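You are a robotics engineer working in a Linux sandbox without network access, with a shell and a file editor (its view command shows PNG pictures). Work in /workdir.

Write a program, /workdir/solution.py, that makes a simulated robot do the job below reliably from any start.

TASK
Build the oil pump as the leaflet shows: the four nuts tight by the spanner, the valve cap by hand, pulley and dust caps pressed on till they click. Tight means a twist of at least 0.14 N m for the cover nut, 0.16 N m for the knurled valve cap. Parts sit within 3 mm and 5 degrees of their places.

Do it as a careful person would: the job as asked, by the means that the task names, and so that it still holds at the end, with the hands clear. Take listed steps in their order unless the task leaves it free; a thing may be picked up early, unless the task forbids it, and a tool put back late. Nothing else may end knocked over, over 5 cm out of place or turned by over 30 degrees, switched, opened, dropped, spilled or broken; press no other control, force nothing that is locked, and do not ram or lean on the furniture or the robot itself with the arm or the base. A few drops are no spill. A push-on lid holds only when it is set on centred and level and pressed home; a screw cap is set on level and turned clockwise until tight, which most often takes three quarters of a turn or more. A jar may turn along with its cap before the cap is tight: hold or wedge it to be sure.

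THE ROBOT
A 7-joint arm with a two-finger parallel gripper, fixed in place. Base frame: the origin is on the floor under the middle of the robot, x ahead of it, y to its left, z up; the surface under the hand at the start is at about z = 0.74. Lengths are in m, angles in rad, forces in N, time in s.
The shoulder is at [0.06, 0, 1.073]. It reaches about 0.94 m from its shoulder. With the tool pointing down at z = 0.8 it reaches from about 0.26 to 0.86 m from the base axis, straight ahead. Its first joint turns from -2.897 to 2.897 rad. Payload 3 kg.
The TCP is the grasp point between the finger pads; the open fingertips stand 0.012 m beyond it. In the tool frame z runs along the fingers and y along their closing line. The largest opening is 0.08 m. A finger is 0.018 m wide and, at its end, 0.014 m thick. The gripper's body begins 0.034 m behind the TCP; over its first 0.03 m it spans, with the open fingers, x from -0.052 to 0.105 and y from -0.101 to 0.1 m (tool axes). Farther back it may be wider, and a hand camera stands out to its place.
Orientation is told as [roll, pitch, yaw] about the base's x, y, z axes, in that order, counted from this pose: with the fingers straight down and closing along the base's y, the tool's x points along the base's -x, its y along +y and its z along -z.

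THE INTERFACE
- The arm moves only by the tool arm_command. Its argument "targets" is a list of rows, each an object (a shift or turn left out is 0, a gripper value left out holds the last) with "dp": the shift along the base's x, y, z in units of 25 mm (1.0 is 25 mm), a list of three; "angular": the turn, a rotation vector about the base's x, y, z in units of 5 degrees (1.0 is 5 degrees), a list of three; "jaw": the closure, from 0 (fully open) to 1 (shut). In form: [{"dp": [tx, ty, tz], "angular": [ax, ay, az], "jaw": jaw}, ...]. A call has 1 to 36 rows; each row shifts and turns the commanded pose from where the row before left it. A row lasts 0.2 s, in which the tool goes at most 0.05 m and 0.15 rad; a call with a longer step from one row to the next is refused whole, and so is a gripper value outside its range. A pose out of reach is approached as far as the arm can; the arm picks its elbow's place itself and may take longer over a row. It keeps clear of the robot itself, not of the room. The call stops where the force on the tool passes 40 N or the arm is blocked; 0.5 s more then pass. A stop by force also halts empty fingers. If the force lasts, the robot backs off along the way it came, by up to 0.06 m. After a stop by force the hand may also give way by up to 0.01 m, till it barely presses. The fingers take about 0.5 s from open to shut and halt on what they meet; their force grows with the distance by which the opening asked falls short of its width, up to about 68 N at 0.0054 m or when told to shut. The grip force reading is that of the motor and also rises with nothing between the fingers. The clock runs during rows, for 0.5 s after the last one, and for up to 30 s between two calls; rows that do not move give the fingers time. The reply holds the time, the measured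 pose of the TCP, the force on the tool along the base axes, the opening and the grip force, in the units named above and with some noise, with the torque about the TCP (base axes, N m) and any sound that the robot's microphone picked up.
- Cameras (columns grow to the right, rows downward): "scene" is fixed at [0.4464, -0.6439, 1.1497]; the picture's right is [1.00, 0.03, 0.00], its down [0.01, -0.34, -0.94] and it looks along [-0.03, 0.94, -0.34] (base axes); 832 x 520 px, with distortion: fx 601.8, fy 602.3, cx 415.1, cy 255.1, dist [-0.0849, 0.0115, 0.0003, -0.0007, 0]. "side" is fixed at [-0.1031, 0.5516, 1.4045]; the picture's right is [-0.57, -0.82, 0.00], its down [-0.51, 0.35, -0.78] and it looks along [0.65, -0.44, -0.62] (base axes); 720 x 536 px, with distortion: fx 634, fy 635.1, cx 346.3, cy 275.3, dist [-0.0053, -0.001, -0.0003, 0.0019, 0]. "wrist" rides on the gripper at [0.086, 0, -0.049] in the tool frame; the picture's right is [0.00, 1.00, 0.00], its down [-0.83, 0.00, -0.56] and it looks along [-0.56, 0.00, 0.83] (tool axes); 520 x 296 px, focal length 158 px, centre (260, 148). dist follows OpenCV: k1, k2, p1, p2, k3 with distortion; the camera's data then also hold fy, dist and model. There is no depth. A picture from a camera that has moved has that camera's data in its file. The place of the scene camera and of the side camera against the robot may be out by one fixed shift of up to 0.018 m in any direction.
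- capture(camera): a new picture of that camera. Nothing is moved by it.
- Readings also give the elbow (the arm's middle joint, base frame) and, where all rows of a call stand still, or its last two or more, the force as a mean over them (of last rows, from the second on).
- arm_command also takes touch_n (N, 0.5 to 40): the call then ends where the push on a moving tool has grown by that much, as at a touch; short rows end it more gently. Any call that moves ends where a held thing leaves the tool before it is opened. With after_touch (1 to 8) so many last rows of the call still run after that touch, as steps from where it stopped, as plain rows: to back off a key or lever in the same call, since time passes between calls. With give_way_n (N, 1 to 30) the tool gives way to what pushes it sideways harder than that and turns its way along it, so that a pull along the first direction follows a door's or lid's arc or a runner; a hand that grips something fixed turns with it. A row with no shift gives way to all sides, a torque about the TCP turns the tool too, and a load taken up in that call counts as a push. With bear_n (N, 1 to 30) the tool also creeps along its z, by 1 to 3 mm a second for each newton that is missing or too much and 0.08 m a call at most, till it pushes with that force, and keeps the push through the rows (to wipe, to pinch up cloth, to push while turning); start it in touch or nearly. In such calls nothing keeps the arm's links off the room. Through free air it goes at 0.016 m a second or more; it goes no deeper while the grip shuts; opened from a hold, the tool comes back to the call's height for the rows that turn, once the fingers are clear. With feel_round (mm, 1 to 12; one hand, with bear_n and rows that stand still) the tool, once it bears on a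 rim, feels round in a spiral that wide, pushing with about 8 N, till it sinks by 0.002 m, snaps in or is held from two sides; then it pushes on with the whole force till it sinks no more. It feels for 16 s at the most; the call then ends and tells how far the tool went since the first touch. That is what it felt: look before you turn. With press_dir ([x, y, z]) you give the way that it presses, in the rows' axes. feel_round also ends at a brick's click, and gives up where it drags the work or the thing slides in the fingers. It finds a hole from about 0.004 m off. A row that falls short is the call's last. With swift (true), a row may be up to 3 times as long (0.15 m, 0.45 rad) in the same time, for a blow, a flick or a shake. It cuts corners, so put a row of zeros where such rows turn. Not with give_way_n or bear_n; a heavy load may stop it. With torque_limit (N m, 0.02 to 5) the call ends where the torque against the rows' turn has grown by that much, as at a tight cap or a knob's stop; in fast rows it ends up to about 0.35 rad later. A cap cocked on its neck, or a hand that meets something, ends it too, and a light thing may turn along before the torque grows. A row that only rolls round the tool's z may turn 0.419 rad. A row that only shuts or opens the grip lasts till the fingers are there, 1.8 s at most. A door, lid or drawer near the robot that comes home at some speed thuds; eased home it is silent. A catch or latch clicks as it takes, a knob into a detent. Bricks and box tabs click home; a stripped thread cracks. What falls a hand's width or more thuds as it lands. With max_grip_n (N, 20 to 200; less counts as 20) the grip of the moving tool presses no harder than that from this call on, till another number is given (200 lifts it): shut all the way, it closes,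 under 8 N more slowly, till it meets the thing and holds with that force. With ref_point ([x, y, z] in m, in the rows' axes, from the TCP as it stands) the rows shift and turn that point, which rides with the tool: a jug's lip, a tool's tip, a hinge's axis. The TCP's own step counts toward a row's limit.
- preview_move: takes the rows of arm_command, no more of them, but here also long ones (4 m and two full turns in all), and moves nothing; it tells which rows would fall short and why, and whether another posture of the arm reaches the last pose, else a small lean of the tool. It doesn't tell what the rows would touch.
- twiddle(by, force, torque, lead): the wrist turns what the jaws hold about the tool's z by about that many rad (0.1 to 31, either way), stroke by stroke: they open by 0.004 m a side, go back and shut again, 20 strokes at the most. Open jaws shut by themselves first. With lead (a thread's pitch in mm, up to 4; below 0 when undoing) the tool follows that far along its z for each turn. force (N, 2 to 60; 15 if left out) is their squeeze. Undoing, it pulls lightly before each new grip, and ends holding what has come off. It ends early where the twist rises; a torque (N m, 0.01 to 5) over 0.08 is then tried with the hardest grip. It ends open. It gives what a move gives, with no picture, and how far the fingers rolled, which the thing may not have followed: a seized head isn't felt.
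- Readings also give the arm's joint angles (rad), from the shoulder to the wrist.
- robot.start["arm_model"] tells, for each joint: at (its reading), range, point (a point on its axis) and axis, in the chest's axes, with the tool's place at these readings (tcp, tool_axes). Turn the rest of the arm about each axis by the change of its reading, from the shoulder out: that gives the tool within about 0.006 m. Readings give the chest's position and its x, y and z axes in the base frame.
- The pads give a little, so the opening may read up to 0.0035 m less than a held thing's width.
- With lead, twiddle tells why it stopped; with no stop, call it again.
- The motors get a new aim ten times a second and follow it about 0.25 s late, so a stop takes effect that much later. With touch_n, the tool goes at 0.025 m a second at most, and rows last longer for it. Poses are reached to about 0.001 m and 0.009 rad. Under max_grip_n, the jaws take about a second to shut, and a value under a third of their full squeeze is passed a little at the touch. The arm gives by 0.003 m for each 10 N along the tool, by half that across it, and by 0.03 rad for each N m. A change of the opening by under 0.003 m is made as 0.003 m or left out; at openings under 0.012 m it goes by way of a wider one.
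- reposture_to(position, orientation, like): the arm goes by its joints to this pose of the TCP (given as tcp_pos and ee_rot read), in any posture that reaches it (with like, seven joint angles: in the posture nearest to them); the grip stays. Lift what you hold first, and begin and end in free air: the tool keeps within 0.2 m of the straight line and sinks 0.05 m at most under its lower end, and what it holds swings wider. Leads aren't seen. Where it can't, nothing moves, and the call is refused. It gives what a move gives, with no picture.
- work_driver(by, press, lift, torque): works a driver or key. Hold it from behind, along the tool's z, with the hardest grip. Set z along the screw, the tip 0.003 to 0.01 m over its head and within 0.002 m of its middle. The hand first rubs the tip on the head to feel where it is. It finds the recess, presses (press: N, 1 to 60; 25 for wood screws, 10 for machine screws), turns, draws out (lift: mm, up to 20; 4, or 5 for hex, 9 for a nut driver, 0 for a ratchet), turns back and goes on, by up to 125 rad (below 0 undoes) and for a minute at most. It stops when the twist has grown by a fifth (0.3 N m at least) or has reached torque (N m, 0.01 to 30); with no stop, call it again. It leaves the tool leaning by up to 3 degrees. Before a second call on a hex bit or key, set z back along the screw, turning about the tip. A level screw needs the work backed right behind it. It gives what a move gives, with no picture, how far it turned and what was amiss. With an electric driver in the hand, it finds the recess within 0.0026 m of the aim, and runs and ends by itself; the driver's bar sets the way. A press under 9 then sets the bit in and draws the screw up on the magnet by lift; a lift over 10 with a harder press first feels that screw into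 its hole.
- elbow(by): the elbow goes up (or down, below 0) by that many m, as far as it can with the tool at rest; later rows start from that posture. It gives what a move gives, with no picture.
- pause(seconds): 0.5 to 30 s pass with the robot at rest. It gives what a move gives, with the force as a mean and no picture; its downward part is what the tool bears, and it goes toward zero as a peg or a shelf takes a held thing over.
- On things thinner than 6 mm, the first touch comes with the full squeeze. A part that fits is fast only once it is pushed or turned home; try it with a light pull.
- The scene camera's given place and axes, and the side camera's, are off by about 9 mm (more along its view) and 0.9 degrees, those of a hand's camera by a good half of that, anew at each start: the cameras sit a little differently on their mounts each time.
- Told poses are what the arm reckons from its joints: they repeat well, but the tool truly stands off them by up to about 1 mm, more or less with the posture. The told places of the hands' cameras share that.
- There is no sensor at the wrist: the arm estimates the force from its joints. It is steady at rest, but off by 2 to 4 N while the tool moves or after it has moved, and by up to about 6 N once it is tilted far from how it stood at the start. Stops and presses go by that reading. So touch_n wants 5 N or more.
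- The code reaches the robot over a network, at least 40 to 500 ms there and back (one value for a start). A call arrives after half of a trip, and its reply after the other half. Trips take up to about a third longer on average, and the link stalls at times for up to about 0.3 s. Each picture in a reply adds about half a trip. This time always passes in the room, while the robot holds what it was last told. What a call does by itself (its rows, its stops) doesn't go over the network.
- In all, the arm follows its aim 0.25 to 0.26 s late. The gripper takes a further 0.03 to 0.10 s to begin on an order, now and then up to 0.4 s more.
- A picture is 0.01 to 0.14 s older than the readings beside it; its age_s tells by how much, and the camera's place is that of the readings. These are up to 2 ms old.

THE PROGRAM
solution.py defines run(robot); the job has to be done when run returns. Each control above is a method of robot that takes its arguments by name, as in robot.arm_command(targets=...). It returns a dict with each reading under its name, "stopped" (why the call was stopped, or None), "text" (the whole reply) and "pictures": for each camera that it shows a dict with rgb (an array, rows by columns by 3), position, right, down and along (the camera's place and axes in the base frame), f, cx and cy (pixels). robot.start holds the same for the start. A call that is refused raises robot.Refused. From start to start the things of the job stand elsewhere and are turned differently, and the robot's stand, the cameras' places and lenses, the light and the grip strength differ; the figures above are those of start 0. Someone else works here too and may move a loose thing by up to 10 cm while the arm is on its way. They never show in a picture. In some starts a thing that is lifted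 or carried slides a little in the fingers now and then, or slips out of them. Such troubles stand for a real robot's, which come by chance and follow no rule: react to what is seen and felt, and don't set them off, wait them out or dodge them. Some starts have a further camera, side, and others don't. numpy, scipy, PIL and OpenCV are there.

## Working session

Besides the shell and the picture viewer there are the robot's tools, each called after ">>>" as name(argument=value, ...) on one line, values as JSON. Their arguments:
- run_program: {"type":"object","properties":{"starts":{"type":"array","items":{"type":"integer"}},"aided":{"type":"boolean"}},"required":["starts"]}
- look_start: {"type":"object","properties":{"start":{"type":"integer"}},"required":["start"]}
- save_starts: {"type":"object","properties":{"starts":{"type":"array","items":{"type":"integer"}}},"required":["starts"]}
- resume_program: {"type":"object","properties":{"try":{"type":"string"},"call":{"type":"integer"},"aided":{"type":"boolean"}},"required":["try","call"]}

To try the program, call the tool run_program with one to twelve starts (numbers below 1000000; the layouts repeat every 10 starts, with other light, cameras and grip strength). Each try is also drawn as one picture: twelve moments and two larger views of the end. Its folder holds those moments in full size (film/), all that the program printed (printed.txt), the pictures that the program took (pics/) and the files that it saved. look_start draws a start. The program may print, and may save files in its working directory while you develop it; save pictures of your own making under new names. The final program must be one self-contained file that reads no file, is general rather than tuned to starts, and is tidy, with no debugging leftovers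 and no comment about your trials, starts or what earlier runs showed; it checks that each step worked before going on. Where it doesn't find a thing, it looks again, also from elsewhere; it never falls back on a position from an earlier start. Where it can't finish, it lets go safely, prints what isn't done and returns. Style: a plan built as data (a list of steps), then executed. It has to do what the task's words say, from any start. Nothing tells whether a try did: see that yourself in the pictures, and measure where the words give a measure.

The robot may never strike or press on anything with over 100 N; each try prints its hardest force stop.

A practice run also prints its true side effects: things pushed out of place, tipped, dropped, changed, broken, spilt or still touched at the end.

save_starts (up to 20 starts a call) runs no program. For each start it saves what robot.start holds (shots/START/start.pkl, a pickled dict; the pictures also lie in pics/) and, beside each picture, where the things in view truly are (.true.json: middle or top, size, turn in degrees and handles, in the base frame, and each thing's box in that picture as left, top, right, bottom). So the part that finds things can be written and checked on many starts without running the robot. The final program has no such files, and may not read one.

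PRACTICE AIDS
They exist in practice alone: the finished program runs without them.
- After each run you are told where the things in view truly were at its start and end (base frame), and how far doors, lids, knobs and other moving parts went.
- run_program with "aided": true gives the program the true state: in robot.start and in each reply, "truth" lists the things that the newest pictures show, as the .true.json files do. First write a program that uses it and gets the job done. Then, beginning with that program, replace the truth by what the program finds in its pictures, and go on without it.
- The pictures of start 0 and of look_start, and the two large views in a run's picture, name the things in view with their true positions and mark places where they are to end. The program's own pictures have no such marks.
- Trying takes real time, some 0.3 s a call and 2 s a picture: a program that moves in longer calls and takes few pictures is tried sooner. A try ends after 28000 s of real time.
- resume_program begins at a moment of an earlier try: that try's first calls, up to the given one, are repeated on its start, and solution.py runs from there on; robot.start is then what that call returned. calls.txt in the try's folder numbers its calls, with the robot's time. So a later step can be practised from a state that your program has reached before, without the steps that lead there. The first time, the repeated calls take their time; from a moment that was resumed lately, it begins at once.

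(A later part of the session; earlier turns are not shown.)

```bash
cd /workdir && cat src/c_eye.py src/d_arm.py
```

```text
# ---------------------------------------------------------------- seeing

MOUNT = frame(-86, 0, 49) @ turned(y=-np.arcsin(0.5623)) @ frame(yaw=np.pi / 2) @ turned(x=np.pi)

# Each colour as the logs of red/green, blue/green and green, and the spread of each.
COLOURS = {
    'grey': ((0.0, 0.0, 0.0), (0.2, 0.22, 9)),
    'paper': ((0.0, 0.0, 1.0), (0.25, 0.25, 0.6)),
    'black': ((0.0, -0.05, -3.0), (0.4, 0.4, 0.7)),
    'wood': ((0.55, -0.8, 0.0), (0.2, 0.3, 9)),
    'blue': ((-1.7, 1.2, 0.0), (1.0, 0.5, 9)),
    'copper': ((1.2, -1.1, 0.0), (0.35, 0.5, 9)),
    'bronze': ((0.78, -1.15, 0.0), (0.35, 0.5, 9)),
    'brass': ((0.45, -1.7, 0.0), (0.25, 0.55, 9)),
    'red': ((2.7, -0.25, 0.0), (0.9, 0.5, 9)),
    'green': ((-1.4, -0.95, 0.0), (0.5, 0.35, 9)),
}
OPPONENT = np.array([[0.2, 0.2, 0.2], [1, -1, 0], [0, -1, 1]], np.float32)


def likeness(colour, rgb):
    """How much linear RGB values look like a colour, from 0 to 1."""
    mean, spread = np.array(COLOURS[colour], np.float32)
    logs = np.log(np.maximum(rgb, 0) + 0.01) @ np.array([[1, 0, 0], [-1, -1, 1], [0, 1, 0]], np.float32)
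    return 1 / (1 + ((((logs - mean) / spread) ** 2).sum(-1) / 2) ** 2)


def edge_field(rgb):
    """Edge direction as a complex number of twice its angle, near 1 in size at any clear edge."""
    image = cv2.transform(rgb, OPPONENT)
    gx, gy = cv2.Sobel(image, -1, 1, 0, scale=1 / 8), cv2.Sobel(image, -1, 0, 1, scale=1 / 8)
    add = np.ones((1, 3), np.float32)
    xx, yy, xy = (cv2.transform(product, add) for product in (gx * gx, gy * gy, gx * gy))
    floor = (0.03 * cv2.blur(rgb[..., 1], (5, 5)) + 0.004) ** 2
    return (yy - xx - 2j * xy) / (xx + yy + floor)


def finger_blocks(width):
    """Corners of convex blocks that make up the two fingers."""
    outlines = [[(0, -12), (14.5, -12), (14.5, 5.5), (0, 5.5)], [(8, 5.5), (15.5, 5.5), (26, 21), (17, 21)],
                [(11, 21), (26, 21), (26, 34), (11, 34)]]
    return [np.array([(x, side * (width / 2 + y), z) for x in (-9, 9) for y, z in outline])
            for side in (-1, 1) for outline in outlines]


def in_line(eye, points, things):
    """Which points have none of the things between them and the eye."""
    ray = eye - points
    ray /= np.linalg.norm(ray, axis=1, keepdims=True)
    marks = points[:, None] + ray[:, None] * np.r_[2.5:12:1.5, 12:90:3][:, None]
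    return (gaps(marks, things, 0.0) > -0.4).all(1)


@dataclass(eq=False)
class Eye:
    """The wrist camera: its place on the hand and its response to a grey thing."""
    mount: np.ndarray = field(default_factory=MOUNT.copy)
    white: np.ndarray = field(default_factory=lambda: np.ones(3, np.float32))


class View:
    """One picture with the hand's pose at the time."""

    def __init__(self, eye, picture, hand, width):
        self.eye, self.hand, self.width = eye, hand, width
        self.lens = np.array([[picture['f'], 0, picture['cx'] - 0.5], [0, picture['f'], picture['cy'] - 0.5], [0, 0, 1]])
        self.raw = (picture['rgb'].astype(np.float32) / 128) ** 2.2
        self.develop()

    def develop(self):
        self.rgb = self.raw / self.eye.white
        self.image = cv2.transform(self.rgb, OPPONENT)
        self.field = edge_field(self.rgb)
        self.clear = np.zeros(self.raw.shape[:2], np.uint8)
        self.clear[3:-3, 3:-3] = 1
        body = np.array([(x, y, 34) for x in (-20, 20) for y in (-100, 100)])
        for block in finger_blocks(self.width) + [body]:
            hull = cv2.convexHull(self.project(carry(self.hand, block)).round().astype(np.int32))
            cv2.fillConvexPoly(self.clear, hull, 0)
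            cv2.polylines(self.clear, [hull], True, 0, 4)

    @property
    def camera(self):
        return self.hand @ self.eye.mount

    def project(self, points):
        p = carry(inverse(self.camera), points) @ self.lens.T
        return p[..., :2] / np.maximum(p[..., 2:], 1)

    def sees(self, points, others=()):
        """Which points are in the picture and not behind the fingers or the given things."""
        rows, columns = self.clear.shape
        u, v = np.clip(self.project(points).round(), 0, [columns - 1, rows - 1]).astype(int).T
        return (self.clear[v, u] > 0) & in_line(self.camera[:3, 3], points, others)

    def edges(self, thing, others=()):
        """The thing's visible edge points, their pixels and the edges' directions in the picture."""
        edges = moved(thing.pose, thing.shape.outline(carry(inverse(thing.pose), self.camera[:3, 3])))
        edges = edges[self.sees(edges[:, :3], [thing, *others])]
        pixels = self.project(edges[:, :3])
        along = self.project(edges[:, :3] + 0.1 * edges[:, 3:]) - pixels
        return edges[:, :3], pixels, along / (np.linalg.norm(along, axis=1, keepdims=True) + 1e-9)

    def shows(self, thing, others):
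        """Whether a thing is near enough and open enough to be judged."""
        x, y, z = self.camera[:3, 3] - thing.middle
        near = np.linalg.norm([x, y, z]) < 230 and np.hypot(x, y) < 1.4 * z
        return near and self.sees(carry(thing.pose, thing.shape.edges[:, :3]), others).mean() > 0.6

    def nearest_edge(self, pixels, along, reach):
        """How far across the strongest nearby edge lies from each pixel, and how much to trust it."""
        steps = np.arange(-reach - 1, reach + 1.01, 0.5)
        across = along[:, ::-1] * [-1, 1]
        profile = sum(sample(self.image, (pixels + k * along)[:, None] + across[:, None] * steps[:, None])
                      for k in (-0.7, 0, 0.7)) / 3
        slope = np.linalg.norm(profile[:, 2:] - profile[:, :-2], axis=-1)
        left, middle, right, steps = slope[:, :-2], slope[:, 1:-1], slope[:, 2:], steps[2:-2]
        peak = np.where((middle > left) & (middle >= right), middle * np.exp(-0.5 * (steps / reach) ** 2), 0)
        best = np.arange(len(pixels)), peak.argmax(1)
        left, middle, right = left[best], middle[best], right[best]
        offset = steps[best[1]] + 0.25 * (left - right) / np.minimum(left - 2 * middle + right, -1e-9)
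        contrast = middle / (profile[..., 0].mean(1) + 0.05)
        return np.where(peak[best] > 0, offset, 0), np.where(peak[best] > 0, np.clip(contrast * 6 - 0.2, 0, 1), 0)


def sample(image, pixels):
    pixels = pixels.astype(np.float32)
    return cv2.remap(image, pixels[..., 0], pixels[..., 1], cv2.INTER_CUBIC, borderMode=cv2.BORDER_REPLICATE)


def fit(views, thing, leeway, others=(), reaches=(3, 2, 1.5), axes=np.eye(4), mount_leeway=None):
    """Moves a thing, and the camera's mount if it has leeway, till its edges lie on those in the views.

    A leeway holds the likely error of the three shifts and the three turns.
    """
    spread = np.r_[leeway, np.zeros(6) if mount_leeway is None else mount_leeway]
    eye, total = views[0].eye, np.zeros(12)
    for reach in reaches:
        rows, misses, trusts = [], [], []
        for view in views:
            points, pixels, along = view.edges(thing, others)
            if not len(points):
                continue
            miss, trust = view.nearest_edge(pixels, along, reach)
            across, p = along[:, ::-1] * [-1, 1], carry(inverse(view.camera), points)
            slope = np.c_[across, -(across * p[:, :2]).sum(1) / p[:, 2]] * view.lens[0, 0] / p[:, 2:]
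            push = slope @ view.camera[:3, :3].T
            lever = np.cross(points - thing.pose[:3, 3], push)
            rows.append(np.c_[push @ axes[:3, :3], lever @ axes[:3, :3], -slope, -np.cross(p, slope)] * spread)
            misses.append(miss)
            trusts.append(trust)
        if not rows:
            break
        rows, misses, trusts = np.vstack(rows), np.concatenate(misses), np.concatenate(trusts)
        step = np.zeros(12)
        for _ in range(6):
            weight = trusts / (1 + ((misses - rows @ step) / (0.3 * reach)) ** 2) / 0.7 ** 2
            step = np.linalg.solve(rows.T @ (rows * weight[:, None]) + np.eye(12), rows.T @ (weight * misses) - total)
        total += step
        step *= spread
        place = thing.pose[:3, 3] + axes[:3, :3] @ step[:3]
        thing.pose = turned(*axes[:3, :3] @ step[3:6]) @ thing.pose
        thing.pose[:3, 3] = place
        eye.mount = eye.mount @ frame(*step[6:9]) @ turned(*step[9:])
    thing.score = judge(views, thing, others)
    return thing


def judge(views, thing, others=()):
    """How well the views bear out a thing by its edges and its colours, about 1 if it is there."""
    agreement, seen = 0.0, 0.0
    paint = np.zeros((len(thing.shape.paint), 2))
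    for view in views:
        points, pixels, along = view.edges(thing, others)
        u, v = pixels.round().astype(int).T
        weight = (100 / np.linalg.norm(thing.pose[:3, 3] - view.camera[:3, 3])) ** 3
        agreement += weight * (view.field[v, u] * (along[:, 0] - 1j * along[:, 1]) ** 2).real.sum()
        seen += weight * len(points)
        for tally, (colour, points) in zip(paint, thing.shape.paint):
            points = carry(thing.pose, points[:, :3])
            u, v = view.project(points[view.sees(points, [thing, *others])]).round().astype(int).T
            tally += weight * likeness(colour, view.rgb[v, u]).sum(), weight * len(u)
    if not seen:
        return 0.0
    colours = np.prod((paint[:, 0] + 1e-3) / (paint[:, 1] + 2e-3))
    return max(agreement / seen, 0) * np.sqrt(colours) / thing.shape.usual


def balance(views, pump):
    """Takes the pump's bare top for grey."""
    samples = []
    for view in views:
        points = carry(pump.pose, pump.shape.paint[1][1][:, :3])
        u, v = view.project(points[view.sees(points, [pump])]).round().astype(int).T
        samples.append(view.raw[v, u])
    samples = np.vstack(samples)
    samples = samples[samples.max(1) <= max(3.5, np.percentile(samples.max(1), 20))]
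    grey = np.median(samples / samples[:, 1:2], 0) * np.median(samples[:, 1])
    views[0].eye.white = (grey / 0.6).astype(np.float32)
    for view in views:
        view.develop()


class Map:
    """A patch of the bench seen from straight above, at any height, merged from several views."""

    def __init__(self, views, centre, half_x, half_y, step, margin=130):
        self.views, self.step, self.layers = views, step, {}
        self.pad = int(margin / step)
        self.size = np.array([2 * int(half / step) + 1 for half in (half_x, half_y)])
        self.corner = at_height(centre, 0) @ frame(*-(self.size // 2) * step)

    def layer(self, z):
        """Edge directions and colours as they would be if everything lay at height z."""
        z = round(z / self.step) * self.step
        if z not in self.layers:
            columns, rows = self.size + 2 * self.pad
            edges, rgb = np.zeros((rows, columns), np.complex64), np.zeros((rows, columns, 3), np.float32)
            total = np.full((rows, columns), 1e-3, np.float32)
            origin = self.corner @ frame(-self.pad * self.step, -self.pad * self.step, z)
            for view in self.views:
                eye = carry(inverse(origin), view.camera[:3, 3]) / self.step
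                low = np.maximum(eye[:2] - 1.4 * eye[2], 0).astype(int)
                high = np.minimum(eye[:2] + 1.4 * eye[2], [columns, rows]).astype(int)
                if (high - low).min() < 8:
                    continue
                plane = inverse(view.camera) @ origin @ frame(*low * self.step)
                warp = view.lens @ (plane[:3, [0, 1, 3]] * [self.step, self.step, 1])
                image, clear = (cv2.warpPerspective(source, warp, tuple((high - low).tolist()),
                                                    flags=cv2.INTER_LINEAR | cv2.WARP_INVERSE_MAP)
                                for source in (view.rgb, view.clear))
                patch = np.s_[low[1]:high[1], low[0]:high[0]]
                y, x = np.ogrid[patch]
                slant = ((x - eye[0]) ** 2 + (y - eye[1]) ** 2) / eye[2] ** 2
                weight = (clear * np.maximum(1 - slant / 1.96, 0) ** 2).astype(np.float32)
                edges[patch] += weight * edge_field(image)
                rgb[patch] += weight[..., None] * image
                total[patch] += weight
            self.layers[z] = {'edges': edges / total, 'rgb': rgb / total[..., None]}
        return self.layers[z]

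    def shifted(self, name, x, y, z):
        layer = self.layer(z)
        if name not in layer:
            layer[name] = likeness(name, layer['rgb'])
        i, j = self.pad + round(y / self.step), self.pad + round(x / self.step)
        return layer[name][i:i + self.size[1], j:j + self.size[0]]

    def search(self, shape, poses, count):
        """The best places for a shape, held in any of the given poses about each point of the map."""
        best, choice = np.zeros(self.size[::-1], np.float32), np.zeros(self.size[::-1], int)
        for k, pose in enumerate(poses):
            edges = moved(pose, shape.edges[::1 + len(shape.edges) // 100])
            score = sum(self.shifted('edges', x, y, z) * complex(tx, -ty) ** 2 for x, y, z, tx, ty, _ in edges.tolist())
            score = np.maximum(score.real, 0) / len(edges)
            for colour, points in shape.paint:
                points = carry(pose, points[::1 + len(points) // 8, :3]).tolist()
                score *= np.sqrt(sum(self.shifted(colour, *point) for point in points) / len(points))
            choice[score > best] = k
            best = np.maximum(best, score)
        found = []
        for _ in range(count):
            _, score, _, (j, i) = cv2.minMaxLoc(best)
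            found.append(Thing(shape, self.corner @ frame(j * self.step, i * self.step) @ poses[choice[i, j]], score))
            cv2.circle(best, (j, i), int(min(shape.radius, 25) / self.step) + 1, 0, -1)
        return found


def stances(shape, heights, step):
    """Upright poses at the given heights, turned so finely that no edge moves by over a step."""
    count = int(np.ceil(shape.period * min(shape.radius, 70) / (2 * step))) or 1
    return [frame(z=z, yaw=k * shape.period / count) for z in heights for k in range(count)]


# ---------------------------------------------------------------- moving

def bearing(pose):
    return np.arctan2(pose[1, 3] - SHOULDER[1], pose[0, 3] - SHOULDER[0])


def wrist(pose):
    """How far the last joint stands from the middle of its range."""
    return wrap(yaw_of(pose) - bearing(pose) - np.pi / 4)


def stretch(pose):
    """Distance from the shoulder to the wrist, which is 719 with the arm straight."""
    x, y, z = carry(inverse(pose), SHOULDER)
    return np.hypot(np.hypot(x, y) - 88, z - 207)


def within_reach(pose):
    """The pose, drawn toward the robot or pushed from it as far as is needed."""
    out = np.array([np.cos(bearing(pose)), np.sin(bearing(pose)), 0])
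    while stretch(pose) > 690:
        pose = frame(*-5 * out) @ pose
    while np.hypot(*pose[:2, 3]) < 310:
        pose = frame(*5 * out) @ pose
    return pose


def between(a, b, step, turn):
    """Evenly spaced poses from a to b that turn the way the wrist can."""
    spin = wrist(b) - wrist(a) + wrap(bearing(b) - bearing(a))
    lean_a, lean_b = (turn_between(np.eye(4), frame(yaw=-yaw_of(pose)) @ pose) for pose in (a, b))
    shift = b[:3, 3] - a[:3, 3]
    count = int(np.ceil(max(1, np.linalg.norm(shift) / step, np.hypot(spin, np.linalg.norm(lean_b - lean_a)) / turn)))
    return [frame(*a[:3, 3] + k * shift, yaw_of(a) + k * spin) @ turned(*lean_a + k * (lean_b - lean_a))
            for k in np.arange(1, count + 1) / count]


def strain(pose):
    """How awkward a pose is for the arm: 0 if it is easy, infinite if it is out of reach."""
    turn, reach, tilt = abs(wrist(pose)), stretch(pose), tilt_of(pose)
    if turn > rad(155) or reach > 712 or tilt > rad(56) or np.hypot(*pose[:2, 3]) < 270:
        return np.inf
    return 2 * (turn / rad(155)) ** 6 + max(reach - 690, 0) / 8 + (tilt / rad(24)) ** 2


class Arm:
    """Sends poses as rows and keeps track of the pose that the robot aims at."""

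    def __init__(self, robot):
        self.robot, self.sounds = robot, []
        self.note(robot.start)
        self.aim = self.pose.copy()

    def note(self, reply):
        self.reply = reply
        self.pose = frame(*np.multiply(reply['tcp_pos'], 1000))
        self.pose[:3, :3] = Rotation.from_euler('xyz', reply['ee_rot']).as_matrix()
        self.width = reply['gripper_width'] * 1000
        self.force = np.array(reply.get('mean force', reply['contact_force']))
        self.torque = np.array(reply['torque'])
        self.stopped = reply.get('stopped') or next((key for key in reply if key.startswith('out of reach')), '')
        if reply.get('heard'):
            self.sounds.append(str(reply['heard']))

    @property
    def height(self):
        return self.pose[2, 3]

    def go(self, *goals, width=None, step=45.0, turn=0.14, rest=0, loaded=False, **options):
        """Sets the fingers, goes through the goals and tells whether it got there without a stop."""
        path = [self.aim] * (1 if width is None else 2)
        for goal in goals:
            path += between(path[-1], goal, step, turn)
        path += [path[-1]] * rest
        rows = [{'dp': ((b[:3, 3] - a[:3, 3]) / 25).tolist(), 'angular': (turn_between(a, b) / rad(5)).tolist()}
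                for a, b in zip(path, path[1:])]
        if width is not None:
            rows[0]['jaw'] = float(1 - min(width, 80) / 80)
        for first in range(0, len(rows), 36):
            self.note(self.robot.arm_command(targets=rows[first:first + 36], **options))
            if self.stopped:
                break
        self.aim = path[-1].copy()
        if self.stopped or 'bear_n' in options:
            self.aim = self.pose.copy()
        elif not loaded:
            self.trust_reading()
        return not self.stopped

    def trust_reading(self):
        """The robot's own aim creeps under load, so ours is drawn toward the pose that it reads."""
        shift, turn = self.pose[:3, 3] - self.aim[:3, 3], turn_between(self.aim, self.pose)
        place = self.aim[:3, 3] + shift * max(0.3, 1 - 0.7 / (np.linalg.norm(shift) + 1e-9))
        self.aim = turned(*turn * max(0.3, 1 - 0.007 / (np.linalg.norm(turn) + 1e-9))) @ self.aim
        self.aim[:3, 3] = place

    def settle(self, goal, tolerance=0.3):
        """Gets rid of the last error in free air; each small hop frees the joints from their friction."""
        self.go(goal, step=15, rest=1)
        for _ in range(3):
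            if apart(self.pose, goal) < tolerance and np.linalg.norm(turn_between(self.pose, goal)) < 0.007:
                return
            self.trust_reading()
            self.go(frame(z=6) @ goal, goal, rest=1)

    def rise(self, by, **options):
        return self.go(frame(z=by) @ self.aim, step=20, **options)

    def bear(self, force, rest=8, **options):
        self.go(rest=rest, bear_n=force, press_dir=[0, 0, -1], **options)
        self.aim[2, 3] -= 0.3 * max(self.force[2], 0)

    def travel(self, goal, height, **options):
        """Goes up to a height, across and down to the goal, with a short rest at each corner."""
        height = max(height, self.aim[2, 3], goal[2, 3])
        corners = [at_height(pose, height) for pose in (self.aim, goal) if pose[2, 3] < height - 1]
        return self.go(*[corner for corner in corners for _ in range(2)], goal, rest=1, **options)

    def straighten(self):
        """Brings an elbow that has strayed back over the arm, so that the wrist has its whole range."""
        if abs(self.reply['joint angles'][2]) < 0.5:
            return
        self.go(at_height(self.aim, max(self.aim[2, 3], BENCH + 220)))
        try:
            self.note(self.robot.reposture_to(
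                position=(self.aim[:3, 3] / 1000).tolist(),
                orientation=Rotation.from_matrix(self.aim[:3, :3]).as_euler('xyz').tolist(),
                like=[bearing(self.aim), 0.0, 0.0, 2.2, 0.0, 0.7, -wrist(self.aim) - np.pi / 4]))
        except self.robot.Refused:
            pass
```

```bash
cd /workdir && cat src/e_bench.py src/f_grips.py
```

```text
# ---------------------------------------------------------------- what is where

HAND_BODY = np.vstack([
    grid(span(-18, 18, 6), span(-101, 101, 6), [34]),
    grid([-24, 24], span(-101, 101, 8), [55]), grid([-31, 31], span(-101, 101, 12), [90]),
    grid(span(26, 52, 7), span(-30, 30, 7), [46, 100]), grid(span(-107, -64, 7), span(-24, 24, 7), [36, 70]),
    ring(50, 130)[:, :3], ring(60, 250)[:, :3]])


def hand_points(width):
    """Points on the outside of the hand, with the fingers that far apart."""
    levels = [(-12, 0, 14.5), (-6, 0, 14.5), (0, 0, 14.5), (5.5, 0, 15.5), (11, 10, 19.5), (16, 13, 23), (21, 11, 26),
              (28, 11, 26)]
    return np.vstack([HAND_BODY] + [grid(span(-9, 9, 4.5), side * (width / 2 + span(inner, outer, 5)), [z])
                                    for z, inner, outer in levels for side in (-1, 1)])


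def nearest_views(views, thing, count=8):
    return sorted(views, key=lambda view: apart(view.camera, thing.pose))[:count]


def refit(views, thing, others, up=0.0):
    """Fits a thing that may have shifted or turned a little on what it rests on."""
    if tilt_of(thing.pose) > 0.05:
        return fit(views, thing, (2, 2, 1, 0.1, 0.1, 0.1), others)
    return fit(views, thing, (2, 2, up, 0, 0, 0.1 if thing.shape.period else 0), others)


class Bench:
    """The pump, the furniture round it, the parts that lie about and the parts that are built in."""

    def __init__(self, pump):
        self.pump = pump
        self.fixed, self.loose, self.built = [pump], [], []

    def besides(self, *things):
        return [other for other in self.fixed + self.loose + self.built if other not in things]

    def on_pump(self, x=0.0, y=0.0, z=0.0, degrees=0.0):
        return self.pump.pose @ frame(x, y, z, rad(degrees))

    def room(self, poses, points, *ignored):
        """For each pose, the least gap between the points that it carries and the things."""
        carried = np.array([carry(pose, points) for pose in poses], np.float32)
        return gaps(carried, self.besides(*ignored)).min(1)

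    def floor(self, pose):
        """The height of whatever fixed thing is under a place."""
        heights = BENCH + np.arange(0.5, 50)
        solid = gaps(np.c_[np.tile(pose[:2, 3], (len(heights), 1)), heights], self.fixed) < 0
        return np.ceil(heights[solid].max()) if solid.any() else BENCH

    def effort(self, poses, points, *ignored):
        """For each pose of the hand, how tight and awkward it is."""
        effort = np.array([strain(pose) for pose in poses])
        for part in np.array_split(np.flatnonzero(effort < np.inf), 1 + len(poses) // 300):
            if len(part):
                room = self.room([poses[k] for k in part], points, *ignored)
                effort[part] += np.where(room > 0.3, 6 / np.maximum(room, 0.3), np.inf)
        return effort

    def free_spots(self, thing):
        """Places on the bare bench with room all round, the best and nearest first."""
        spots = carry(self.pump.pose, grid(span(-140, 200, 15), span(-190, 160, 15), [0]))
        gap = np.min([other.gap(spots + [0, 0, max(other.pose[2, 3] - BENCH, 0) + 1]) for other in self.besides(thing)], 0)
        merit = np.minimum(gap - thing.shape.radius, 38) - np.linalg.norm(spots - thing.pose[:3, 3], axis=1) / 25
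        return [frame(*spots[k]) for k in np.argsort(-merit)[:8]]

    def find_furniture(self, views):
        chart = Map(views, self.on_pump(15), 410, 260, 3.0, margin=220)
        poses = [frame(z=BENCH, yaw=rad(degrees)) for degrees in range(-25, 26)]
        for shape in (WIDE_BOARD, NARROW_BOARD, LEAFLET):
            thing = fit(views, chart.search(shape, poses, 1)[0], (5, 5, 0, 0, 0, 0.05))
            if thing.score < 0.4:
                raise Trouble(f'the {shape.name} is not to be seen')
            if shape is LEAFLET:
                thing.pose = thing.pose @ turned(x=-LEAFLET_LEAN)
            self.fixed.append(thing)

    def stand(self, views, thing):
        """Fits a thing as standing upright on what is under it."""
        floor = self.floor(thing.pose)
        heights = [floor, floor + thing.shape.perch] if floor == BENCH + BOARD_TOP else [floor]
        height = min(heights, key=lambda z: abs(z - thing.pose[2, 3]))
        if abs(height - thing.pose[2, 3]) > 5:
            thing.score = 0.0
        else:
            thing.pose = at_height(thing.pose, height)
            refit(nearest_views(views, thing), thing, self.besides(thing))
        return thing

    def doubtful(self, views, things):
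        """Those of the things that the views ought to show in their places, but do not."""
        found = []
        for thing in things:
            others = self.besides(thing)
            showing = [view for view in views if view.shows(thing, others)]
            if showing and judge(showing, thing, others) < 0.4:
                found.append(thing)
        return found

    def overlaps(self, thing):
        core = (carry(thing.pose, thing.shape.rims) * 2 + thing.middle) / 3
        return gaps(np.vstack([core, thing.middle]), [self.pump] + self.loose + self.built).min() < -0.5

    def take_stock(self, views, centre, half_x, half_y, wanted):
        """Adds those of the wanted parts that stand upright in a patch of the bench."""
        charts = {step: Map(views, centre, half_x, half_y, step) for step in (1.0, 2.0)}
        found = []
        for shape in dict.fromkeys(wanted):
            chart = charts[2.0 if shape.radius > 30 else 1.0]
            for height in {0, PLATE_TOP, BOARD_TOP, BOARD_TOP + shape.perch}:
                for thing in chart.search(shape, stances(shape, [BENCH + height], chart.step), wanted.count(shape) + 4):
                    if thing.score > 0.15 and not self.overlaps(thing):
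                        found.append(self.stand(views, thing))
        wanted = list(wanted)
        for thing in sorted(found, key=lambda thing: -thing.score - 0.1 * np.log(thing.shape.radius)):
            if thing.shape in wanted and thing.score > 0.55 and not self.overlaps(thing):
                wanted.remove(thing.shape)
                self.loose.append(thing)


# ---------------------------------------------------------------- how things are held

ANY_TURN, ACROSS = range(0, 360, 15), range(0, 360, 180)


@dataclass(frozen=True)
class Grip:
    low: float                  # how far over the thing's foot the fingertips end
    top: float                  # where its sides end
    width: float
    force: float = 60.0
    turns: range = ANY_TURN     # the turns of the hand against the thing that give a sound hold, in degrees
    spare: float = 6.0          # how much wider the fingers open
    shifts: tuple = (0,)        # how far from its middle it may be held

    @property
    def opening(self):
        return self.width + self.spare

    def sound(self):
        """Grasps fit for building, each with a toll. A grasp is the hand's pose in the thing's frame."""
        lows = [self.low, self.low + 2.5] if self.top - self.low > 7.4 else [self.low]
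        return [(0.5 * (low - self.low) + abs(shift) / 12,
                 frame(shift, 0, low + 12 * np.cos(tilt) + 9 * abs(np.sin(tilt))) @ turned(y=tilt))
                for tilt in rad([0, 12, -12, 22, -22, 30, -30]) for low in lows for shift in self.shifts]

    def rough(self):
        """Grasps that will do for a short way: near the top, slanted, with the pads' edges."""
        return [((x / 4.5) ** 2 + 6 / depth,
                 frame(z=max(self.top - depth / 2, depth / 2 + 0.4)) @ turned(y=tilt) @ frame(x, 0, 12 - depth / 2))
                for tilt in rad(np.arange(-70, 71, 10)) for depth in (5, 8) for x in (0, -3.5, 3.5, -6.5, 6.5)]


PLATE = dict(turns=ACROSS, spare=10, shifts=(0, -15, 15))
GRIPS = {
    BUSH: Grip(10, 18, 18), DOWEL: Grip(27, 42, 8), LONG_GEAR: Grip(60, 78, 12), SHORT_GEAR: Grip(35, 46, 12),
    CHAMBER: Grip(4, 20, 58, 200, **PLATE), GASKET: Grip(-3, 2, 58, 20, **PLATE), COVER: Grip(2, 12, 58, 200, **PLATE),
    NUT: Grip(2.4, 11, 13, 40, range(30, 390, 60), 7), PISTON: Grip(9, 16, 12, 40), SPRING: Grip(15, 23, 12, 20),
    VALVE_CAP: Grip(3, 17, 26.8, 200), SEAL: Grip(4, 10, 22, 30), PULLEY: Grip(2.5, 16, 44, 200, spare=8),
    DUST_CAP: Grip(2.5, 14.5, 18, 30), SPANNER: Grip(-2, 6, 13.6, 200, range(1), 10)}


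def stance(shape, grasp):
    """How a thing so held can be stood on a level top: upright, or leaning too little to fall over."""
    foot, points = shape.solids[0, 4], hand_points(GRIPS[shape].opening)
    for lean in span(0, 0.6 * np.arctan(2 * foot / shape.height), 0.07):
        pose = frame(z=foot * np.sin(lean)) @ turned(*lean * np.cross(grasp[:3, 2], [0, 0, 1]) / np.sin(tilt_of(grasp) + 1e-9))
        if tilt_of(pose @ grasp) < rad(55) and carry(pose @ grasp, points)[:, 2].min() > 0.35:
            return pose
    return None


def rough_grasp(bench, thing):
    """The best grasp for getting a thing out of a corner or off its side."""
    shape, grip = thing.shape, GRIPS[thing.shape]
    turns = grip.turns if shape.radius > 30 else np.arange(0, 360, 7.5)
    if tilt_of(thing.pose) > 0.1 and shape.radius < 30:
        turns = np.degrees(np.arctan2(thing.pose[2, 1], thing.pose[2, 0])) + np.array([0, 180])
    stances_ = [(toll, grasp, stance(shape, grasp)) for toll, grasp in grip.rough()]
    options = [(toll + 6 * tilt_of(stood) + (min(abs(wrap(a - np.array(grip.turns), 360))) / 20) ** 2, frame(yaw=rad(a)) @ grasp)
               for toll, grasp, stood in stances_ if stood is not None for a in turns]
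    tolls, grasps = zip(*options)
    efforts = bench.effort([thing.pose @ grasp for grasp in grasps], hand_points(grip.opening), thing) + tolls
    if efforts.min() == np.inf:
        raise Trouble(f'there is no room to take the {shape.name}')
    return grasps[efforts.argmin()]


def sound_grasp(bench, thing, step, goal):
    """The grasp that suits both ends of a step best and the thing's pose at the far end, or None."""
    grip, least, best = GRIPS[thing.shape], 14.0, None
    points = hand_points(grip.opening)
    for toll, grasp in grip.sound() if tilt_of(thing.pose) < 0.1 else ():
        if toll + 2 * (tilt_of(grasp) / rad(24)) ** 2 + 1.2 > least:
            continue
        picks = bench.effort([thing.pose @ frame(yaw=rad(a)) @ grasp for a in grip.turns], points, thing)
        places = bench.effort([goal @ frame(yaw=rad(b)) @ grasp for b in ANY_TURN], points, thing)
        places = np.max([np.roll(places, k) for k in range(step.twist // 15 + 1)], axis=0)
        for a, pick in zip(grip.turns, picks):
            for b, place in zip(ANY_TURN, places):
                if (b - a) % step.period == 0 and pick < 6.5 and toll + pick + place < least:
                    least, best = toll + pick + place, (frame(yaw=rad(a)) @ grasp, goal @ frame(yaw=rad(b - a)))
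    return best


@dataclass(frozen=True)
class Step:
    name: str
    action: callable
    shape: Shape = None
    place: tuple = (0, 0)
    seat: float = 0.0           # the height of the part's foot when it is home,
    entry: float = 0.0          # where it first meets the pump,
    release: float = 0.0        # and where the fingers let it go
    period: int = 15            # the turn in degrees after which it fits again
    twist: int = 0              # how far it is turned before the fingers first open
```

```bash
cd /workdir && cat src/g_hand.py
```

```text
# ---------------------------------------------------------------- looking, taking and letting go

class Worker:
    """Finds things and handles them."""

    def __init__(self, robot, plan):
        self.robot, self.arm, self.eye = robot, Arm(robot), Eye()
        self.plan = plan
        self.bench = None
        self.held, self.hold = None, None

    def look(self):
        picture = self.robot.capture(camera='wrist')['pictures']['wrist']
        return View(self.eye, picture, self.arm.pose, self.arm.width)

    def outline(self, width):
        """Points on the hand and on what it holds."""
        return np.vstack([hand_points(width)] + ([carry(self.hold, self.held.shape.rims)] if self.held else []))

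    def free_height(self, poses, width):
        """The least height, from that of the highest pose up, at which all the poses are well clear."""
        height, points = max(pose[2, 3] for pose in poses), self.outline(width)
        while self.bench and height < BENCH + 350 and self.bench.room(
                [at_height(pose, height - 10) for pose in poses], points).min() < 8:
            height += 8
        return height

    def move(self, goal, width=None):
        """Goes to a pose over whatever is in the way."""
        if width is not None:
            self.arm.go(at_height(self.arm.aim, self.free_height([self.arm.aim], self.arm.width)))
        path = [self.arm.aim] + between(self.arm.aim, goal, 12, 0.1)
        if not self.arm.travel(goal, self.free_height(path, width or self.arm.width), width=width):
            raise Trouble(f'the arm was stopped on its way: {self.arm.stopped}')

    def look_from(self, pose):
        pose = within_reach(pose)
        self.move(at_height(pose, self.free_height([pose], self.arm.width)))
        return self.look()

    def look_at(self, pose, height, back=55.0, degrees=0.0):
        """A view of a place from a height over it, with the camera on the robot's side."""
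        return self.look_from(frame(*pose[:2, 3], pose[2, 3] + height, bearing(pose) + rad(degrees)) @ frame(back))

    def spot_pump(self, view, centre, half, step):
        pump = Map([view], centre, half, half, step).search(PUMP, stances(PUMP, [BENCH], step), 1)[0]
        return fit([view], pump, (10, 10, 10, 0, 0, 0.1))

    def find_pump(self):
        """Looks round from high up till the pump shows, then from close by to be sure."""
        for radius in (390, 520):
            for degrees in (20, 55, -15, 90, -50, -85):
                view = self.look_from(frame(*SHOULDER[:2], BENCH + 320, rad(degrees)) @ frame(radius))
                pump = self.spot_pump(view, view.hand @ frame(70), 300, 3.0)
                if pump.score > 0.4:
                    view = self.look_from(at_height(pump.pose, BENCH + 135) @ frame(0, 20, 0, np.pi / 2))
                    pump = self.spot_pump(view, pump.pose, 40, 1.5)
                    if pump.score > 0.47:
                        return Thing(PUMP, at_height(pump.pose, BENCH))
        raise Trouble('the pump is not to be seen')

    def calibrate(self, pump):
        """Finds where the camera sits on the hand, by looking at the pump from several sides."""
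        views = []
        for degrees in (90, 65, 20, 115, 170, 220, 265):
            pose = pump.pose @ frame(0, 0, 125, rad(degrees)) @ frame(25)
            if abs(wrist(pose)) < rad(160):
                views.append(self.look_from(pose))
                fit(views, pump, (5, 5, 0, 0, 0, 0.05), reaches=(8, 6, 4, 3, 2) if len(views) == 1 else (4, 3, 2),
                    mount_leeway=(6, 6, 6, 0.01, 0.01, 0.01))
        balance(views, pump)
        return views

    def survey(self, centre, half_x, half_y):
        """Views that cover a patch of the bench."""
        columns = span(70 - half_x, half_x - 70, 140)
        return [self.look_from(at_height(centre, BENCH + 125) @ frame(x, y, 0, np.pi / 2))
                for k, y in enumerate(span(half_y - 40, 100 - half_y, 100)) for x in columns[::(-1) ** k]]

    def look_round(self, step):
        """Finds the pump, the furniture and the parts."""
        self.bench = None
        pump = self.find_pump()
        close = self.calibrate(pump)
        views = self.survey(pump.pose @ frame(*AREA[:2]), *AREA[2:])
        fit(close + nearest_views(views, pump, 4), pump, (5, 5, 0, 0, 0, 0.05), reaches=(4, 3, 2, 1.5, 1.5),
            mount_leeway=(6, 6, 6, 0.02, 0.02, 0.02))
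        if pump.score < 0.6:
            raise Trouble('the camera could not be set on the pump')
        self.bench = Bench(pump)
        self.bench.find_furniture(views)
        self.bench.take_stock(close + views, self.bench.on_pump(*AREA[:2]), *AREA[2:], self.missing())

    def missing(self):
        """The parts whose places are not known."""
        parts = [step.shape for step in self.plan if step.shape]
        for thing in self.bench.loose + self.bench.built + [self.held] * bool(self.held):
            parts.remove(thing.shape)
        return parts

    def search(self, pose, half_x=130, half_y=130):
        """Looks for the missing parts round a place."""
        centre = frame(*pose[:2, 3], BENCH, yaw_of(self.bench.pump.pose))
        views = self.survey(centre, half_x, half_y)
        for thing in self.bench.doubtful(views, self.bench.loose):
            self.bench.loose.remove(thing)
        self.bench.take_stock(views, centre, half_x, half_y, self.missing())

    def visit(self, thing):
        """A view of a loose thing from above; if it has left its place, None after a search for it."""
        top = at_height(frame(*thing.middle), carry(thing.pose, thing.shape.rims)[:, 2].max())
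        view = self.look_at(top, max(45, 2 * thing.shape.radius - 50), 70)
        if refit([view], thing, self.bench.besides(thing)).score > 0.4:
            return view
        print(f'the {thing.shape.name} has left its place')
        self.bench.loose.remove(thing)
        self.search(thing.pose)
        return None

    def unchanged(self, view):
        """Whether the loose things in a view are still in their places; any doubt is looked into."""
        return all(self.visit(thing) for thing in self.bench.doubtful([view], self.bench.loose))

    def find(self, shape):
        """A loose thing of that kind and a fresh view of it."""
        for _ in range(4):
            if not any(thing.shape is shape for thing in self.bench.loose):
                self.search(self.bench.on_pump(*AREA[:2]), *AREA[2:])
            things = [thing for thing in self.bench.loose if thing.shape is shape]
            if not things:
                break
            thing = min(things, key=lambda thing: apart(thing.pose, self.bench.pump.pose))
            self.arm.straighten()
            view = self.visit(thing)
            if view and self.unchanged(view):
                return thing, view
        raise Trouble(f'no {shape.name} is to be seen')

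    def take(self, thing, view, grasp):
        """Takes a thing up, after a last look from just above it."""
        grip = GRIPS[thing.shape]
        over = frame(z=self.depth(thing, thing.pose @ grasp) + 4)
        hover = frame(z=14) @ over @ thing.pose @ grasp
        self.move(hover, grip.opening)
        last = self.look()
        if not self.unchanged(last):
            raise Trouble('things have been moved')
        if self.arm.pose is not last.hand:
            self.move(hover)
        refit([view, last], thing, self.bench.besides(thing))
        self.arm.settle(over @ thing.pose @ grasp, 0.5)
        if not self.arm.go(thing.pose @ grasp, step=4, touch_n=7, rest=1):
            raise Trouble(f'the fingers met something on their way to the {thing.shape.name}')
        hold = inverse(grasp)
        hold[[0, 2], 3] = (inverse(self.arm.pose) @ thing.pose)[[0, 2], 3]
        self.arm.go(width=0, max_grip_n=grip.force, rest=1, loaded=True)
        if not grip.width - 3.2 < self.arm.width < grip.width + 2.2:
            self.arm.go(width=grip.opening)
            raise Trouble(f'the fingers did not close well on the {thing.shape.name}')
        self.bench.loose.remove(thing)
        self.held, self.hold = thing, hold
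        self.arm.rise(16, loaded=True)
        self.check_grip()

    @staticmethod
    def depth(thing, hand):
        """How far the fingertips reach down past the thing's top."""
        tips = carry(hand, [(-9, 0, -12), (9, 0, -12)])
        return max(carry(thing.pose, thing.shape.rims)[:, 2].max() - tips[:, 2].min(), 0)

    def put_down(self):
        """Stands the held thing on a free spot of the bench."""
        thing, grasp = self.held, inverse(self.hold)
        thing.pose = self.arm.pose @ self.hold
        stood = stance(thing.shape, grasp)
        poses = [spot @ frame(z=0.4, yaw=rad(a)) @ stood @ grasp for spot in self.bench.free_spots(thing) for a in ANY_TURN]
        efforts = self.bench.effort(poses, hand_points(GRIPS[thing.shape].opening))
        efforts += [abs(wrist(pose) - wrist(self.arm.pose)) / 4 + k / 100 for k, pose in enumerate(poses)]
        goal = poses[efforts.argmin()]
        self.move(frame(z=10) @ goal)
        self.check_grip()
        self.arm.go(goal, step=2, touch_n=6, rest=1)
        self.let_go()
        thing.pose = frame(*thing.pose[:2, 3], BENCH, yaw_of(thing.pose))
        self.bench.loose.append(thing)

    def set_free(self, thing, view):
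        """Moves a thing that is hemmed in or lies askew to where it can be taken properly."""
        self.take(thing, view, rough_grasp(self.bench, thing))
        self.put_down()

    def check_grip(self):
        if self.arm.width < GRIPS[self.held.shape].width - 3.5:
            raise Trouble(f'the {self.held.shape.name} has slipped out')

    def check_hold(self):
        """Looks at how the thing sits in the fingers."""
        self.check_grip()
        view = self.look()
        seen = Thing(self.held.shape, view.hand @ self.hold)
        fit([view], seen, (1, 0, 2, 0, 0.05, 0), axes=view.hand)
        return seen

    def let_go(self):
        """Opens the fingers where they are and lifts them clear."""
        thing, self.held = self.held, None
        thing.pose = self.arm.pose @ self.hold
        self.arm.go(width=GRIPS[thing.shape].opening, rest=1)
        self.arm.rise(self.depth(thing, self.arm.pose) + 8)
        return thing
```

```bash
cd /workdir && cat src/h_job.py src/i_plan.py
```

```text
# ---------------------------------------------------------------- building

NUT_PITCH, CAP_PITCH = 1.25, 1.5
NUT_RUN = 5.5 * 2 * np.pi           # run down so far, a nut is still loose
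CAP_RUN = 3.0 * 2 * np.pi
NUT_TORQUE, CAP_TORQUE = 1.0, 0.5   # N m as the arm reads them, its own friction included
JAW_HEIGHT = 80.0


def jaw_path():
    """Poses of the open jaw against a nut: one tip leads along a flat, then the jaw swings on."""
    tip = [frame(x, y, 0, rad(degrees)) @ frame(-10.4, -6.75) for x, y, degrees in (
        (-12, 8.2, -18), (-2, 8.2, -18), (-2, 5.3, -18), (-2, 5.3, -12), (-2, 5.3, -6), (-2, 5.3, 0), (1, 5.5, 0))]
    return tip + [frame(-5, -0.3), frame(-1)]


class Builder(Worker):
    """Carries out the steps of the plan."""

    def built_at(self, step, shape):
        place = self.bench.on_pump(*step.place)
        return next((thing for thing in self.bench.built if thing.shape is shape and apart(thing.pose, place) < 5), None)

    def goal_of(self, step):
        """Where a part is let go; the second gear is turned so that its teeth fall between the first's."""
        goal = self.bench.on_pump(*step.place, step.release)
        if step.shape is SHORT_GEAR:
            mate = next(thing for thing in self.bench.built if thing.shape is LONG_GEAR)
            goal = goal @ frame(yaw=rad(15) - yaw_of(inverse(goal) @ mate.pose))
        return goal

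    def hemmed_in(self):
        """The loose parts that will be out of the hand's reach once the pump has grown."""
        later, found = Bench(self.bench.pump), []
        later.fixed = self.bench.fixed
        for step in self.plan:
            if step.seat:
                found += [thing for thing in self.bench.loose if thing.shape is step.shape and thing not in found
                          and apart(thing.pose, later.pump.pose) < 130
                          and not sound_grasp(later, thing, step, later.on_pump(*step.place, step.release))]
                later.built.append(Thing(step.shape, later.on_pump(*step.place, step.seat)))
        return found

    def clear_pump(self, step):
        for _ in range(8):
            things = self.hemmed_in()
            if not things:
                return
            view = self.visit(things[0])
            if view:
                self.set_free(things[0], view)

    def bring(self, step):
        """Fetches the step's part and holds it just over its place; returns the hand's pose for letting go."""
        for _ in range(3):
            thing, view = self.find(step.shape)
            choice = sound_grasp(self.bench, thing, step, self.goal_of(step))
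            if choice:
                break
            self.set_free(thing, view)
        else:
            raise Trouble(f'there is no good hold on the {step.shape.name}')
        grasp, goal = choice
        self.take(thing, view, grasp)
        over = frame(z=step.entry - step.release + 4)
        self.move(frame(z=8) @ over @ goal @ inverse(self.hold))
        self.check_hold()
        self.arm.settle(over @ goal @ inverse(self.hold))
        return goal @ inverse(self.hold)

    def lower(self, goal, slack=1.5, step=2.5):
        """Lowers the hand to a goal, feeling round for the hole wherever the part catches."""
        arm, depth = self.arm, goal[2, 3]
        for _ in range(5):
            if arm.go(goal, step=step, touch_n=6, loaded=True) or arm.height < depth + slack:
                return True
            caught = arm.height
            arm.bear(8, rest=3, feel_round=2)
            if arm.height < depth + slack or arm.height > caught - 1:
                break
            goal = at_height(arm.aim, depth)
        return arm.height < depth + slack

    def mesh(self, goal):
        """Turns a gear that sits on the other's teeth to and fro till it drops."""
        for degrees in (5, -10, 15, -20, 25, -30):
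            self.arm.go(frame(z=1) @ self.arm.aim, frame(z=1) @ self.arm.aim @ frame(yaw=rad(degrees)), loaded=True)
            if self.arm.go(at_height(self.arm.aim, goal[2, 3]), step=2.5, touch_n=6, loaded=True):
                break
            if self.arm.height < goal[2, 3] + 1.5:
                break
        return self.arm.height < goal[2, 3] + 1.5

    def inspect(self, step, thing):
        """Makes sure by two looks that a part sits in its place."""
        seat = self.bench.on_pump(*step.place, step.seat)
        top = at_height(seat, max(seat[2, 3] + thing.shape.height, BENCH + step.entry))
        views = [self.look_at(top, 40, 86), self.look_at(top, 40, 25)]
        thing.pose = frame(*seat[:3, 3], yaw_of(thing.pose))
        refit(views, thing, self.bench.besides(thing), up=2)
        if thing.score < 0.35 or np.linalg.norm(thing.pose[:3, 3] - seat[:3, 3]) > 2.5:
            raise Trouble(f'the {thing.shape.name} is not in its place')
        thing.pose[:3, 3] = seat[:3, 3]
        self.bench.built.append(thing)

    def set_in(self, step):
        goal = self.bring(step)
        if not self.lower(goal) and not (step.shape is SHORT_GEAR and self.mesh(goal)):
            raise Trouble(f'the {step.shape.name} does not go in')
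        self.inspect(step, self.let_go())

    def press_on(self, step):
        goal = self.bring(step)
        self.arm.sounds.clear()
        self.lower(goal, slack=step.entry - step.release - 3, step=1.5)
        for force in (10, 15, 20, 25, 30):
            if not any('snap' in sound or 'click' in sound for sound in self.arm.sounds):
                self.arm.bear(force)
        if not self.arm.sounds:
            raise Trouble(f'the {step.shape.name} did not click')
        self.inspect(step, self.let_go())

    def start_thread(self, step, pitch):
        """Sets a part on its thread, gives it a first short turn and tries it with a light pull."""
        arm, goal, angle = self.arm, self.bring(step), rad(step.twist)
        for feel in (0, 2, 3):
            arm.go(frame(z=-3) @ goal, step=1.2, touch_n=6, loaded=True)
            if feel or arm.height > goal[2, 3] + 2.5:
                arm.bear(8, rest=3, feel_round=feel or 2)
            axis = frame(*(arm.pose @ self.hold)[:3, 3])
            arm.go(axis @ frame(z=-pitch * angle / (2 * np.pi), yaw=-angle) @ inverse(axis) @ arm.pose, loaded=True)
            on = arm.pose
            if not arm.go(frame(z=6) @ on, step=1, touch_n=6, loaded=True) and arm.height < on[2, 3] + 2:
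                arm.go(on, loaded=True)
                return angle
            arm.settle(frame(z=step.entry - step.release + 4) @ goal)
        raise Trouble(f'the {step.shape.name} does not take the thread')

    def window(self, axis, width):
        """The widest range of turns, from high to low, in which the open hand has room on an upright axis."""
        middle = bearing(axis) + np.pi / 4
        yaws = middle + rad(np.arange(150, -151, -3))
        free = self.bench.room([frame(*axis[:3, 3], yaw) for yaw in yaws], hand_points(width)) > 1.8
        ends = np.flatnonzero(np.diff(np.r_[0, free, 0])).reshape(-1, 2)
        if not len(ends):
            raise Trouble('the fingers have no room to turn')
        first, last = max(ends, key=lambda run: min(run[1] - run[0], 80) - abs(run.mean() - 50) / 100)
        return yaws[first], yaws[last - 1]

    def wind(self, step, thing, heights, angle, pitch, period, force, **options):
        """Turns a part clockwise stroke by stroke; returns what was left of the angle at a stop."""
        arm, opening = self.arm, GRIPS[thing.shape].opening
        axes = [self.bench.on_pump(*step.place, height) for height in heights]
        windows = [(*self.window(frame(z=-pitch / 2) @ axis, opening), axis) for axis in axes]
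        high, low, axis = max(windows, key=lambda window: (window[0] - window[1]) // rad(70))
        yaw = yaw_of(arm.pose)
        for stroke in range(60):
            start = high - (high - yaw) % period
            sweep = min(start - low, angle, np.pi)
            pose = frame(*axis[:3, 3], start)
            if stroke == 0:
                self.move(frame(z=22) @ pose)
                arm.settle(frame(z=10) @ pose, 0.5)
                arm.go(pose, step=4, touch_n=7)
            else:
                arm.go(pose, width=opening, turn=0.4)
            if arm.stopped:
                raise Trouble(f'the fingers met something at the {thing.shape.name}')
            arm.go(width=0, max_grip_n=force, loaded=True)
            arm.go(pose @ frame(z=-pitch * sweep / (2 * np.pi), yaw=-sweep), loaded=True, **options)
            yaw = yaw_of(arm.pose) if arm.stopped else start - sweep
            angle -= (start - yaw + 0.1) % (2 * np.pi) - 0.1
            thing.pose = frame(*thing.pose[:3, 3], yaw + np.pi / 2)
            if arm.stopped or angle < 0.01:
                break
        stopped = arm.stopped
        arm.go(width=opening, rest=1)
        arm.rise(20)
        return angle if stopped else None

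    def run_down(self, step):
        """Runs a nut down its stud by hand, short of the cover."""
        angle = NUT_RUN - self.start_thread(step, NUT_PITCH)
        nut = self.let_go()
        self.wind(step, nut, (89.5, 93.8), angle, NUT_PITCH, rad(60), 20, turn=0.4)
        self.inspect(step, nut)

    def screw_cap(self, step):
        """Turns the valve cap by hand till it is tight."""
        angle = CAP_RUN - self.start_thread(step, CAP_PITCH)
        cap = self.let_go()
        left = self.wind(step, cap, (63.0,), angle + np.pi, CAP_PITCH, 1e-6, 200, turn=0.12, torque_limit=CAP_TORQUE)
        if left is None or left > 1.5 * np.pi:
            raise Trouble('the valve cap did not come tight')
        self.inspect(step, cap)

    def take_spanner(self, step):
        spanner, view = self.find(SPANNER)
        self.take(spanner, view, frame(z=10))

    def with_jaw(self, jaw):
        """The hand's pose that puts the spanner's open jaw at a pose."""
        return jaw @ inverse(JAW) @ inverse(self.hold)

    def choose_corner(self, nut):
        """The corner of a nut from which the spanner can go on and turn farthest, and how far."""
        points, best = self.outline(self.arm.width), (0, None, 0)
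        sweeps = rad(np.arange(0, 271, 6))
        for k in range(6):
            corner = frame(*nut.pose[:2, 3], BENCH + JAW_HEIGHT, yaw_of(nut.pose) + rad(30 + 60 * k))
            on = self.bench.effort([self.with_jaw(corner @ pose) for pose in jaw_path()], points, nut)
            round_ = [self.bench.effort([self.with_jaw(corner @ frame(yaw=-sweep) @ frame(back)) for sweep in sweeps], points, nut)
                      for back in (-1, -16)]
            free = np.cumprod(np.maximum(*round_) < 4).sum()
            if on.max() < 4 and free > best[0]:
                best = free, corner, sweeps[free - 1]
        if best[0] < 6:
            raise Trouble('the spanner has no room at the nut')
        return best[1:]

    def twist_on(self, nut):
        """The torque with which a nut holds against the clockwise turn."""
        lever = (self.arm.pose[:3, 3] - nut.pose[:3, 3]) / 1000
        return self.arm.torque[2] + np.cross(lever, self.arm.force)[2]

    def tighten(self, step):
        arm, nut = self.arm, self.built_at(step, NUT)
        for _ in range(4):
            corner, room = self.choose_corner(nut)
            first, *path = [corner @ pose for pose in jaw_path()]
            self.move(frame(z=20) @ self.with_jaw(first))
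            self.check_hold()
            arm.settle(self.with_jaw(first))
            for jaw in path:
                arm.go(self.with_jaw(jaw), step=1.5, turn=0.03, rest=2, loaded=True)
                if np.linalg.norm(arm.force) > 15:
                    arm.go(self.with_jaw(first), step=3, loaded=True)
                    raise Trouble('the spanner does not go on the nut')
            twists = [0.0]
            for sweep in np.arange(rad(6), room + 0.01, rad(6)):
                arm.go(self.with_jaw(corner @ frame(yaw=-sweep) @ frame(-1)), turn=0.05, rest=2, loaded=True)
                twists.append(self.twist_on(nut))
                if np.mean(twists[-2:]) > NUT_TORQUE:
                    break
            eased = corner @ frame(yaw=rad(5) - sweep)
            nut.pose = frame(*nut.pose[:3, 3], yaw_of(eased) - rad(30))
            arm.go(self.with_jaw(eased @ frame(-1)), turn=0.05, loaded=True)
            arm.go(self.with_jaw(eased @ frame(-16)), step=3)
            arm.rise(20)
            if np.mean(twists[-2:]) > NUT_TORQUE:
                return
        raise Trouble('the nut does not come tight')

    def return_spanner(self, step):
        rest = self.held.pose
        self.move(frame(z=15) @ rest @ inverse(self.hold))
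        self.check_hold()
        self.arm.go(frame(z=0.3) @ rest @ inverse(self.hold), step=2, touch_n=6)
        self.bench.loose.append(self.let_go())

    def recover(self):
        raise SystemExit

    def stand_clear(self):
        self.arm.go(within_reach(at_height(self.arm.aim, BENCH + 220)))


# ---------------------------------------------------------------- the plan

PLAN = [
    Step('look round', Builder.look_round),
    Step('move parts out of the corners of the pump', Builder.clear_pump),
    *[Step('set in a bush', Builder.set_in, BUSH, (x, 0), 22, 40, 31) for x in (-15, 15)],
    *[Step('set in a dowel', Builder.set_in, DOWEL, (x, 0), 28, 40, 28) for x in (-42, 42)],
    Step('set on the chamber', Builder.set_in, CHAMBER, (0, 0), 40, 83, 40, period=180),
    Step('set in the long gear', Builder.set_in, LONG_GEAR, (-15, 0), 27, 62, 27),
    Step('set in the short gear', Builder.set_in, SHORT_GEAR, (15, 0), 27, 62, 27, period=30),
    Step('lay on the gasket', Builder.set_in, GASKET, (0, 0), 60, 105, 62, period=180),
    Step('set on the cover', Builder.set_in, COVER, (0, 0), 62, 105, 62, period=360),
    *[Step('run down a nut', Builder.run_down, NUT, stud, 74.4, 83, 81.2, twist=45) for stud in STUDS],
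    Step('take the spanner', Builder.take_spanner, SPANNER),
    *[Step('tighten a nut', Builder.tighten, place=stud) for stud in STUDS],
    Step('put the spanner back', Builder.return_spanner),
    Step('set in the piston', Builder.set_in, PISTON, VALVE, 20, 53, 45.5),
    Step('set in the spring', Builder.set_in, SPRING, VALVE, 36, 53, 40),
    Step('screw on the valve cap', Builder.screw_cap, VALVE_CAP, VALVE, 46, 59, 50.5, twist=45),
    Step('set in the shaft seal', Builder.set_in, SEAL, (-15, 0), 78, 105, 80),
    Step('press on the pulley', Builder.press_on, PULLEY, (-15, 0), 90, 105, 90),
    *[Step('press on a dust cap', Builder.press_on, DUST_CAP, port, 29, 38, 29) for port in PORTS],
]
TRIES = 5


def carry_out(builder, step):
    """Tries a step till it is done, and tells whether it is."""
    for _ in range(TRIES):
        try:
            step.action(builder, step)
            return True
        except (Trouble, builder.robot.Refused) as trouble:
            print(f'{step.name}: {trouble}')
            builder.recover()
    return False


def run(robot):
    builder = Builder(robot, PLAN)
    for number, step in enumerate(PLAN):
        if not carry_out(builder, step):
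            print('not done:', ', '.join(step.name for step in PLAN[number:]))
            break
    else:
        print('the pump is built')
    builder.stand_clear()
```

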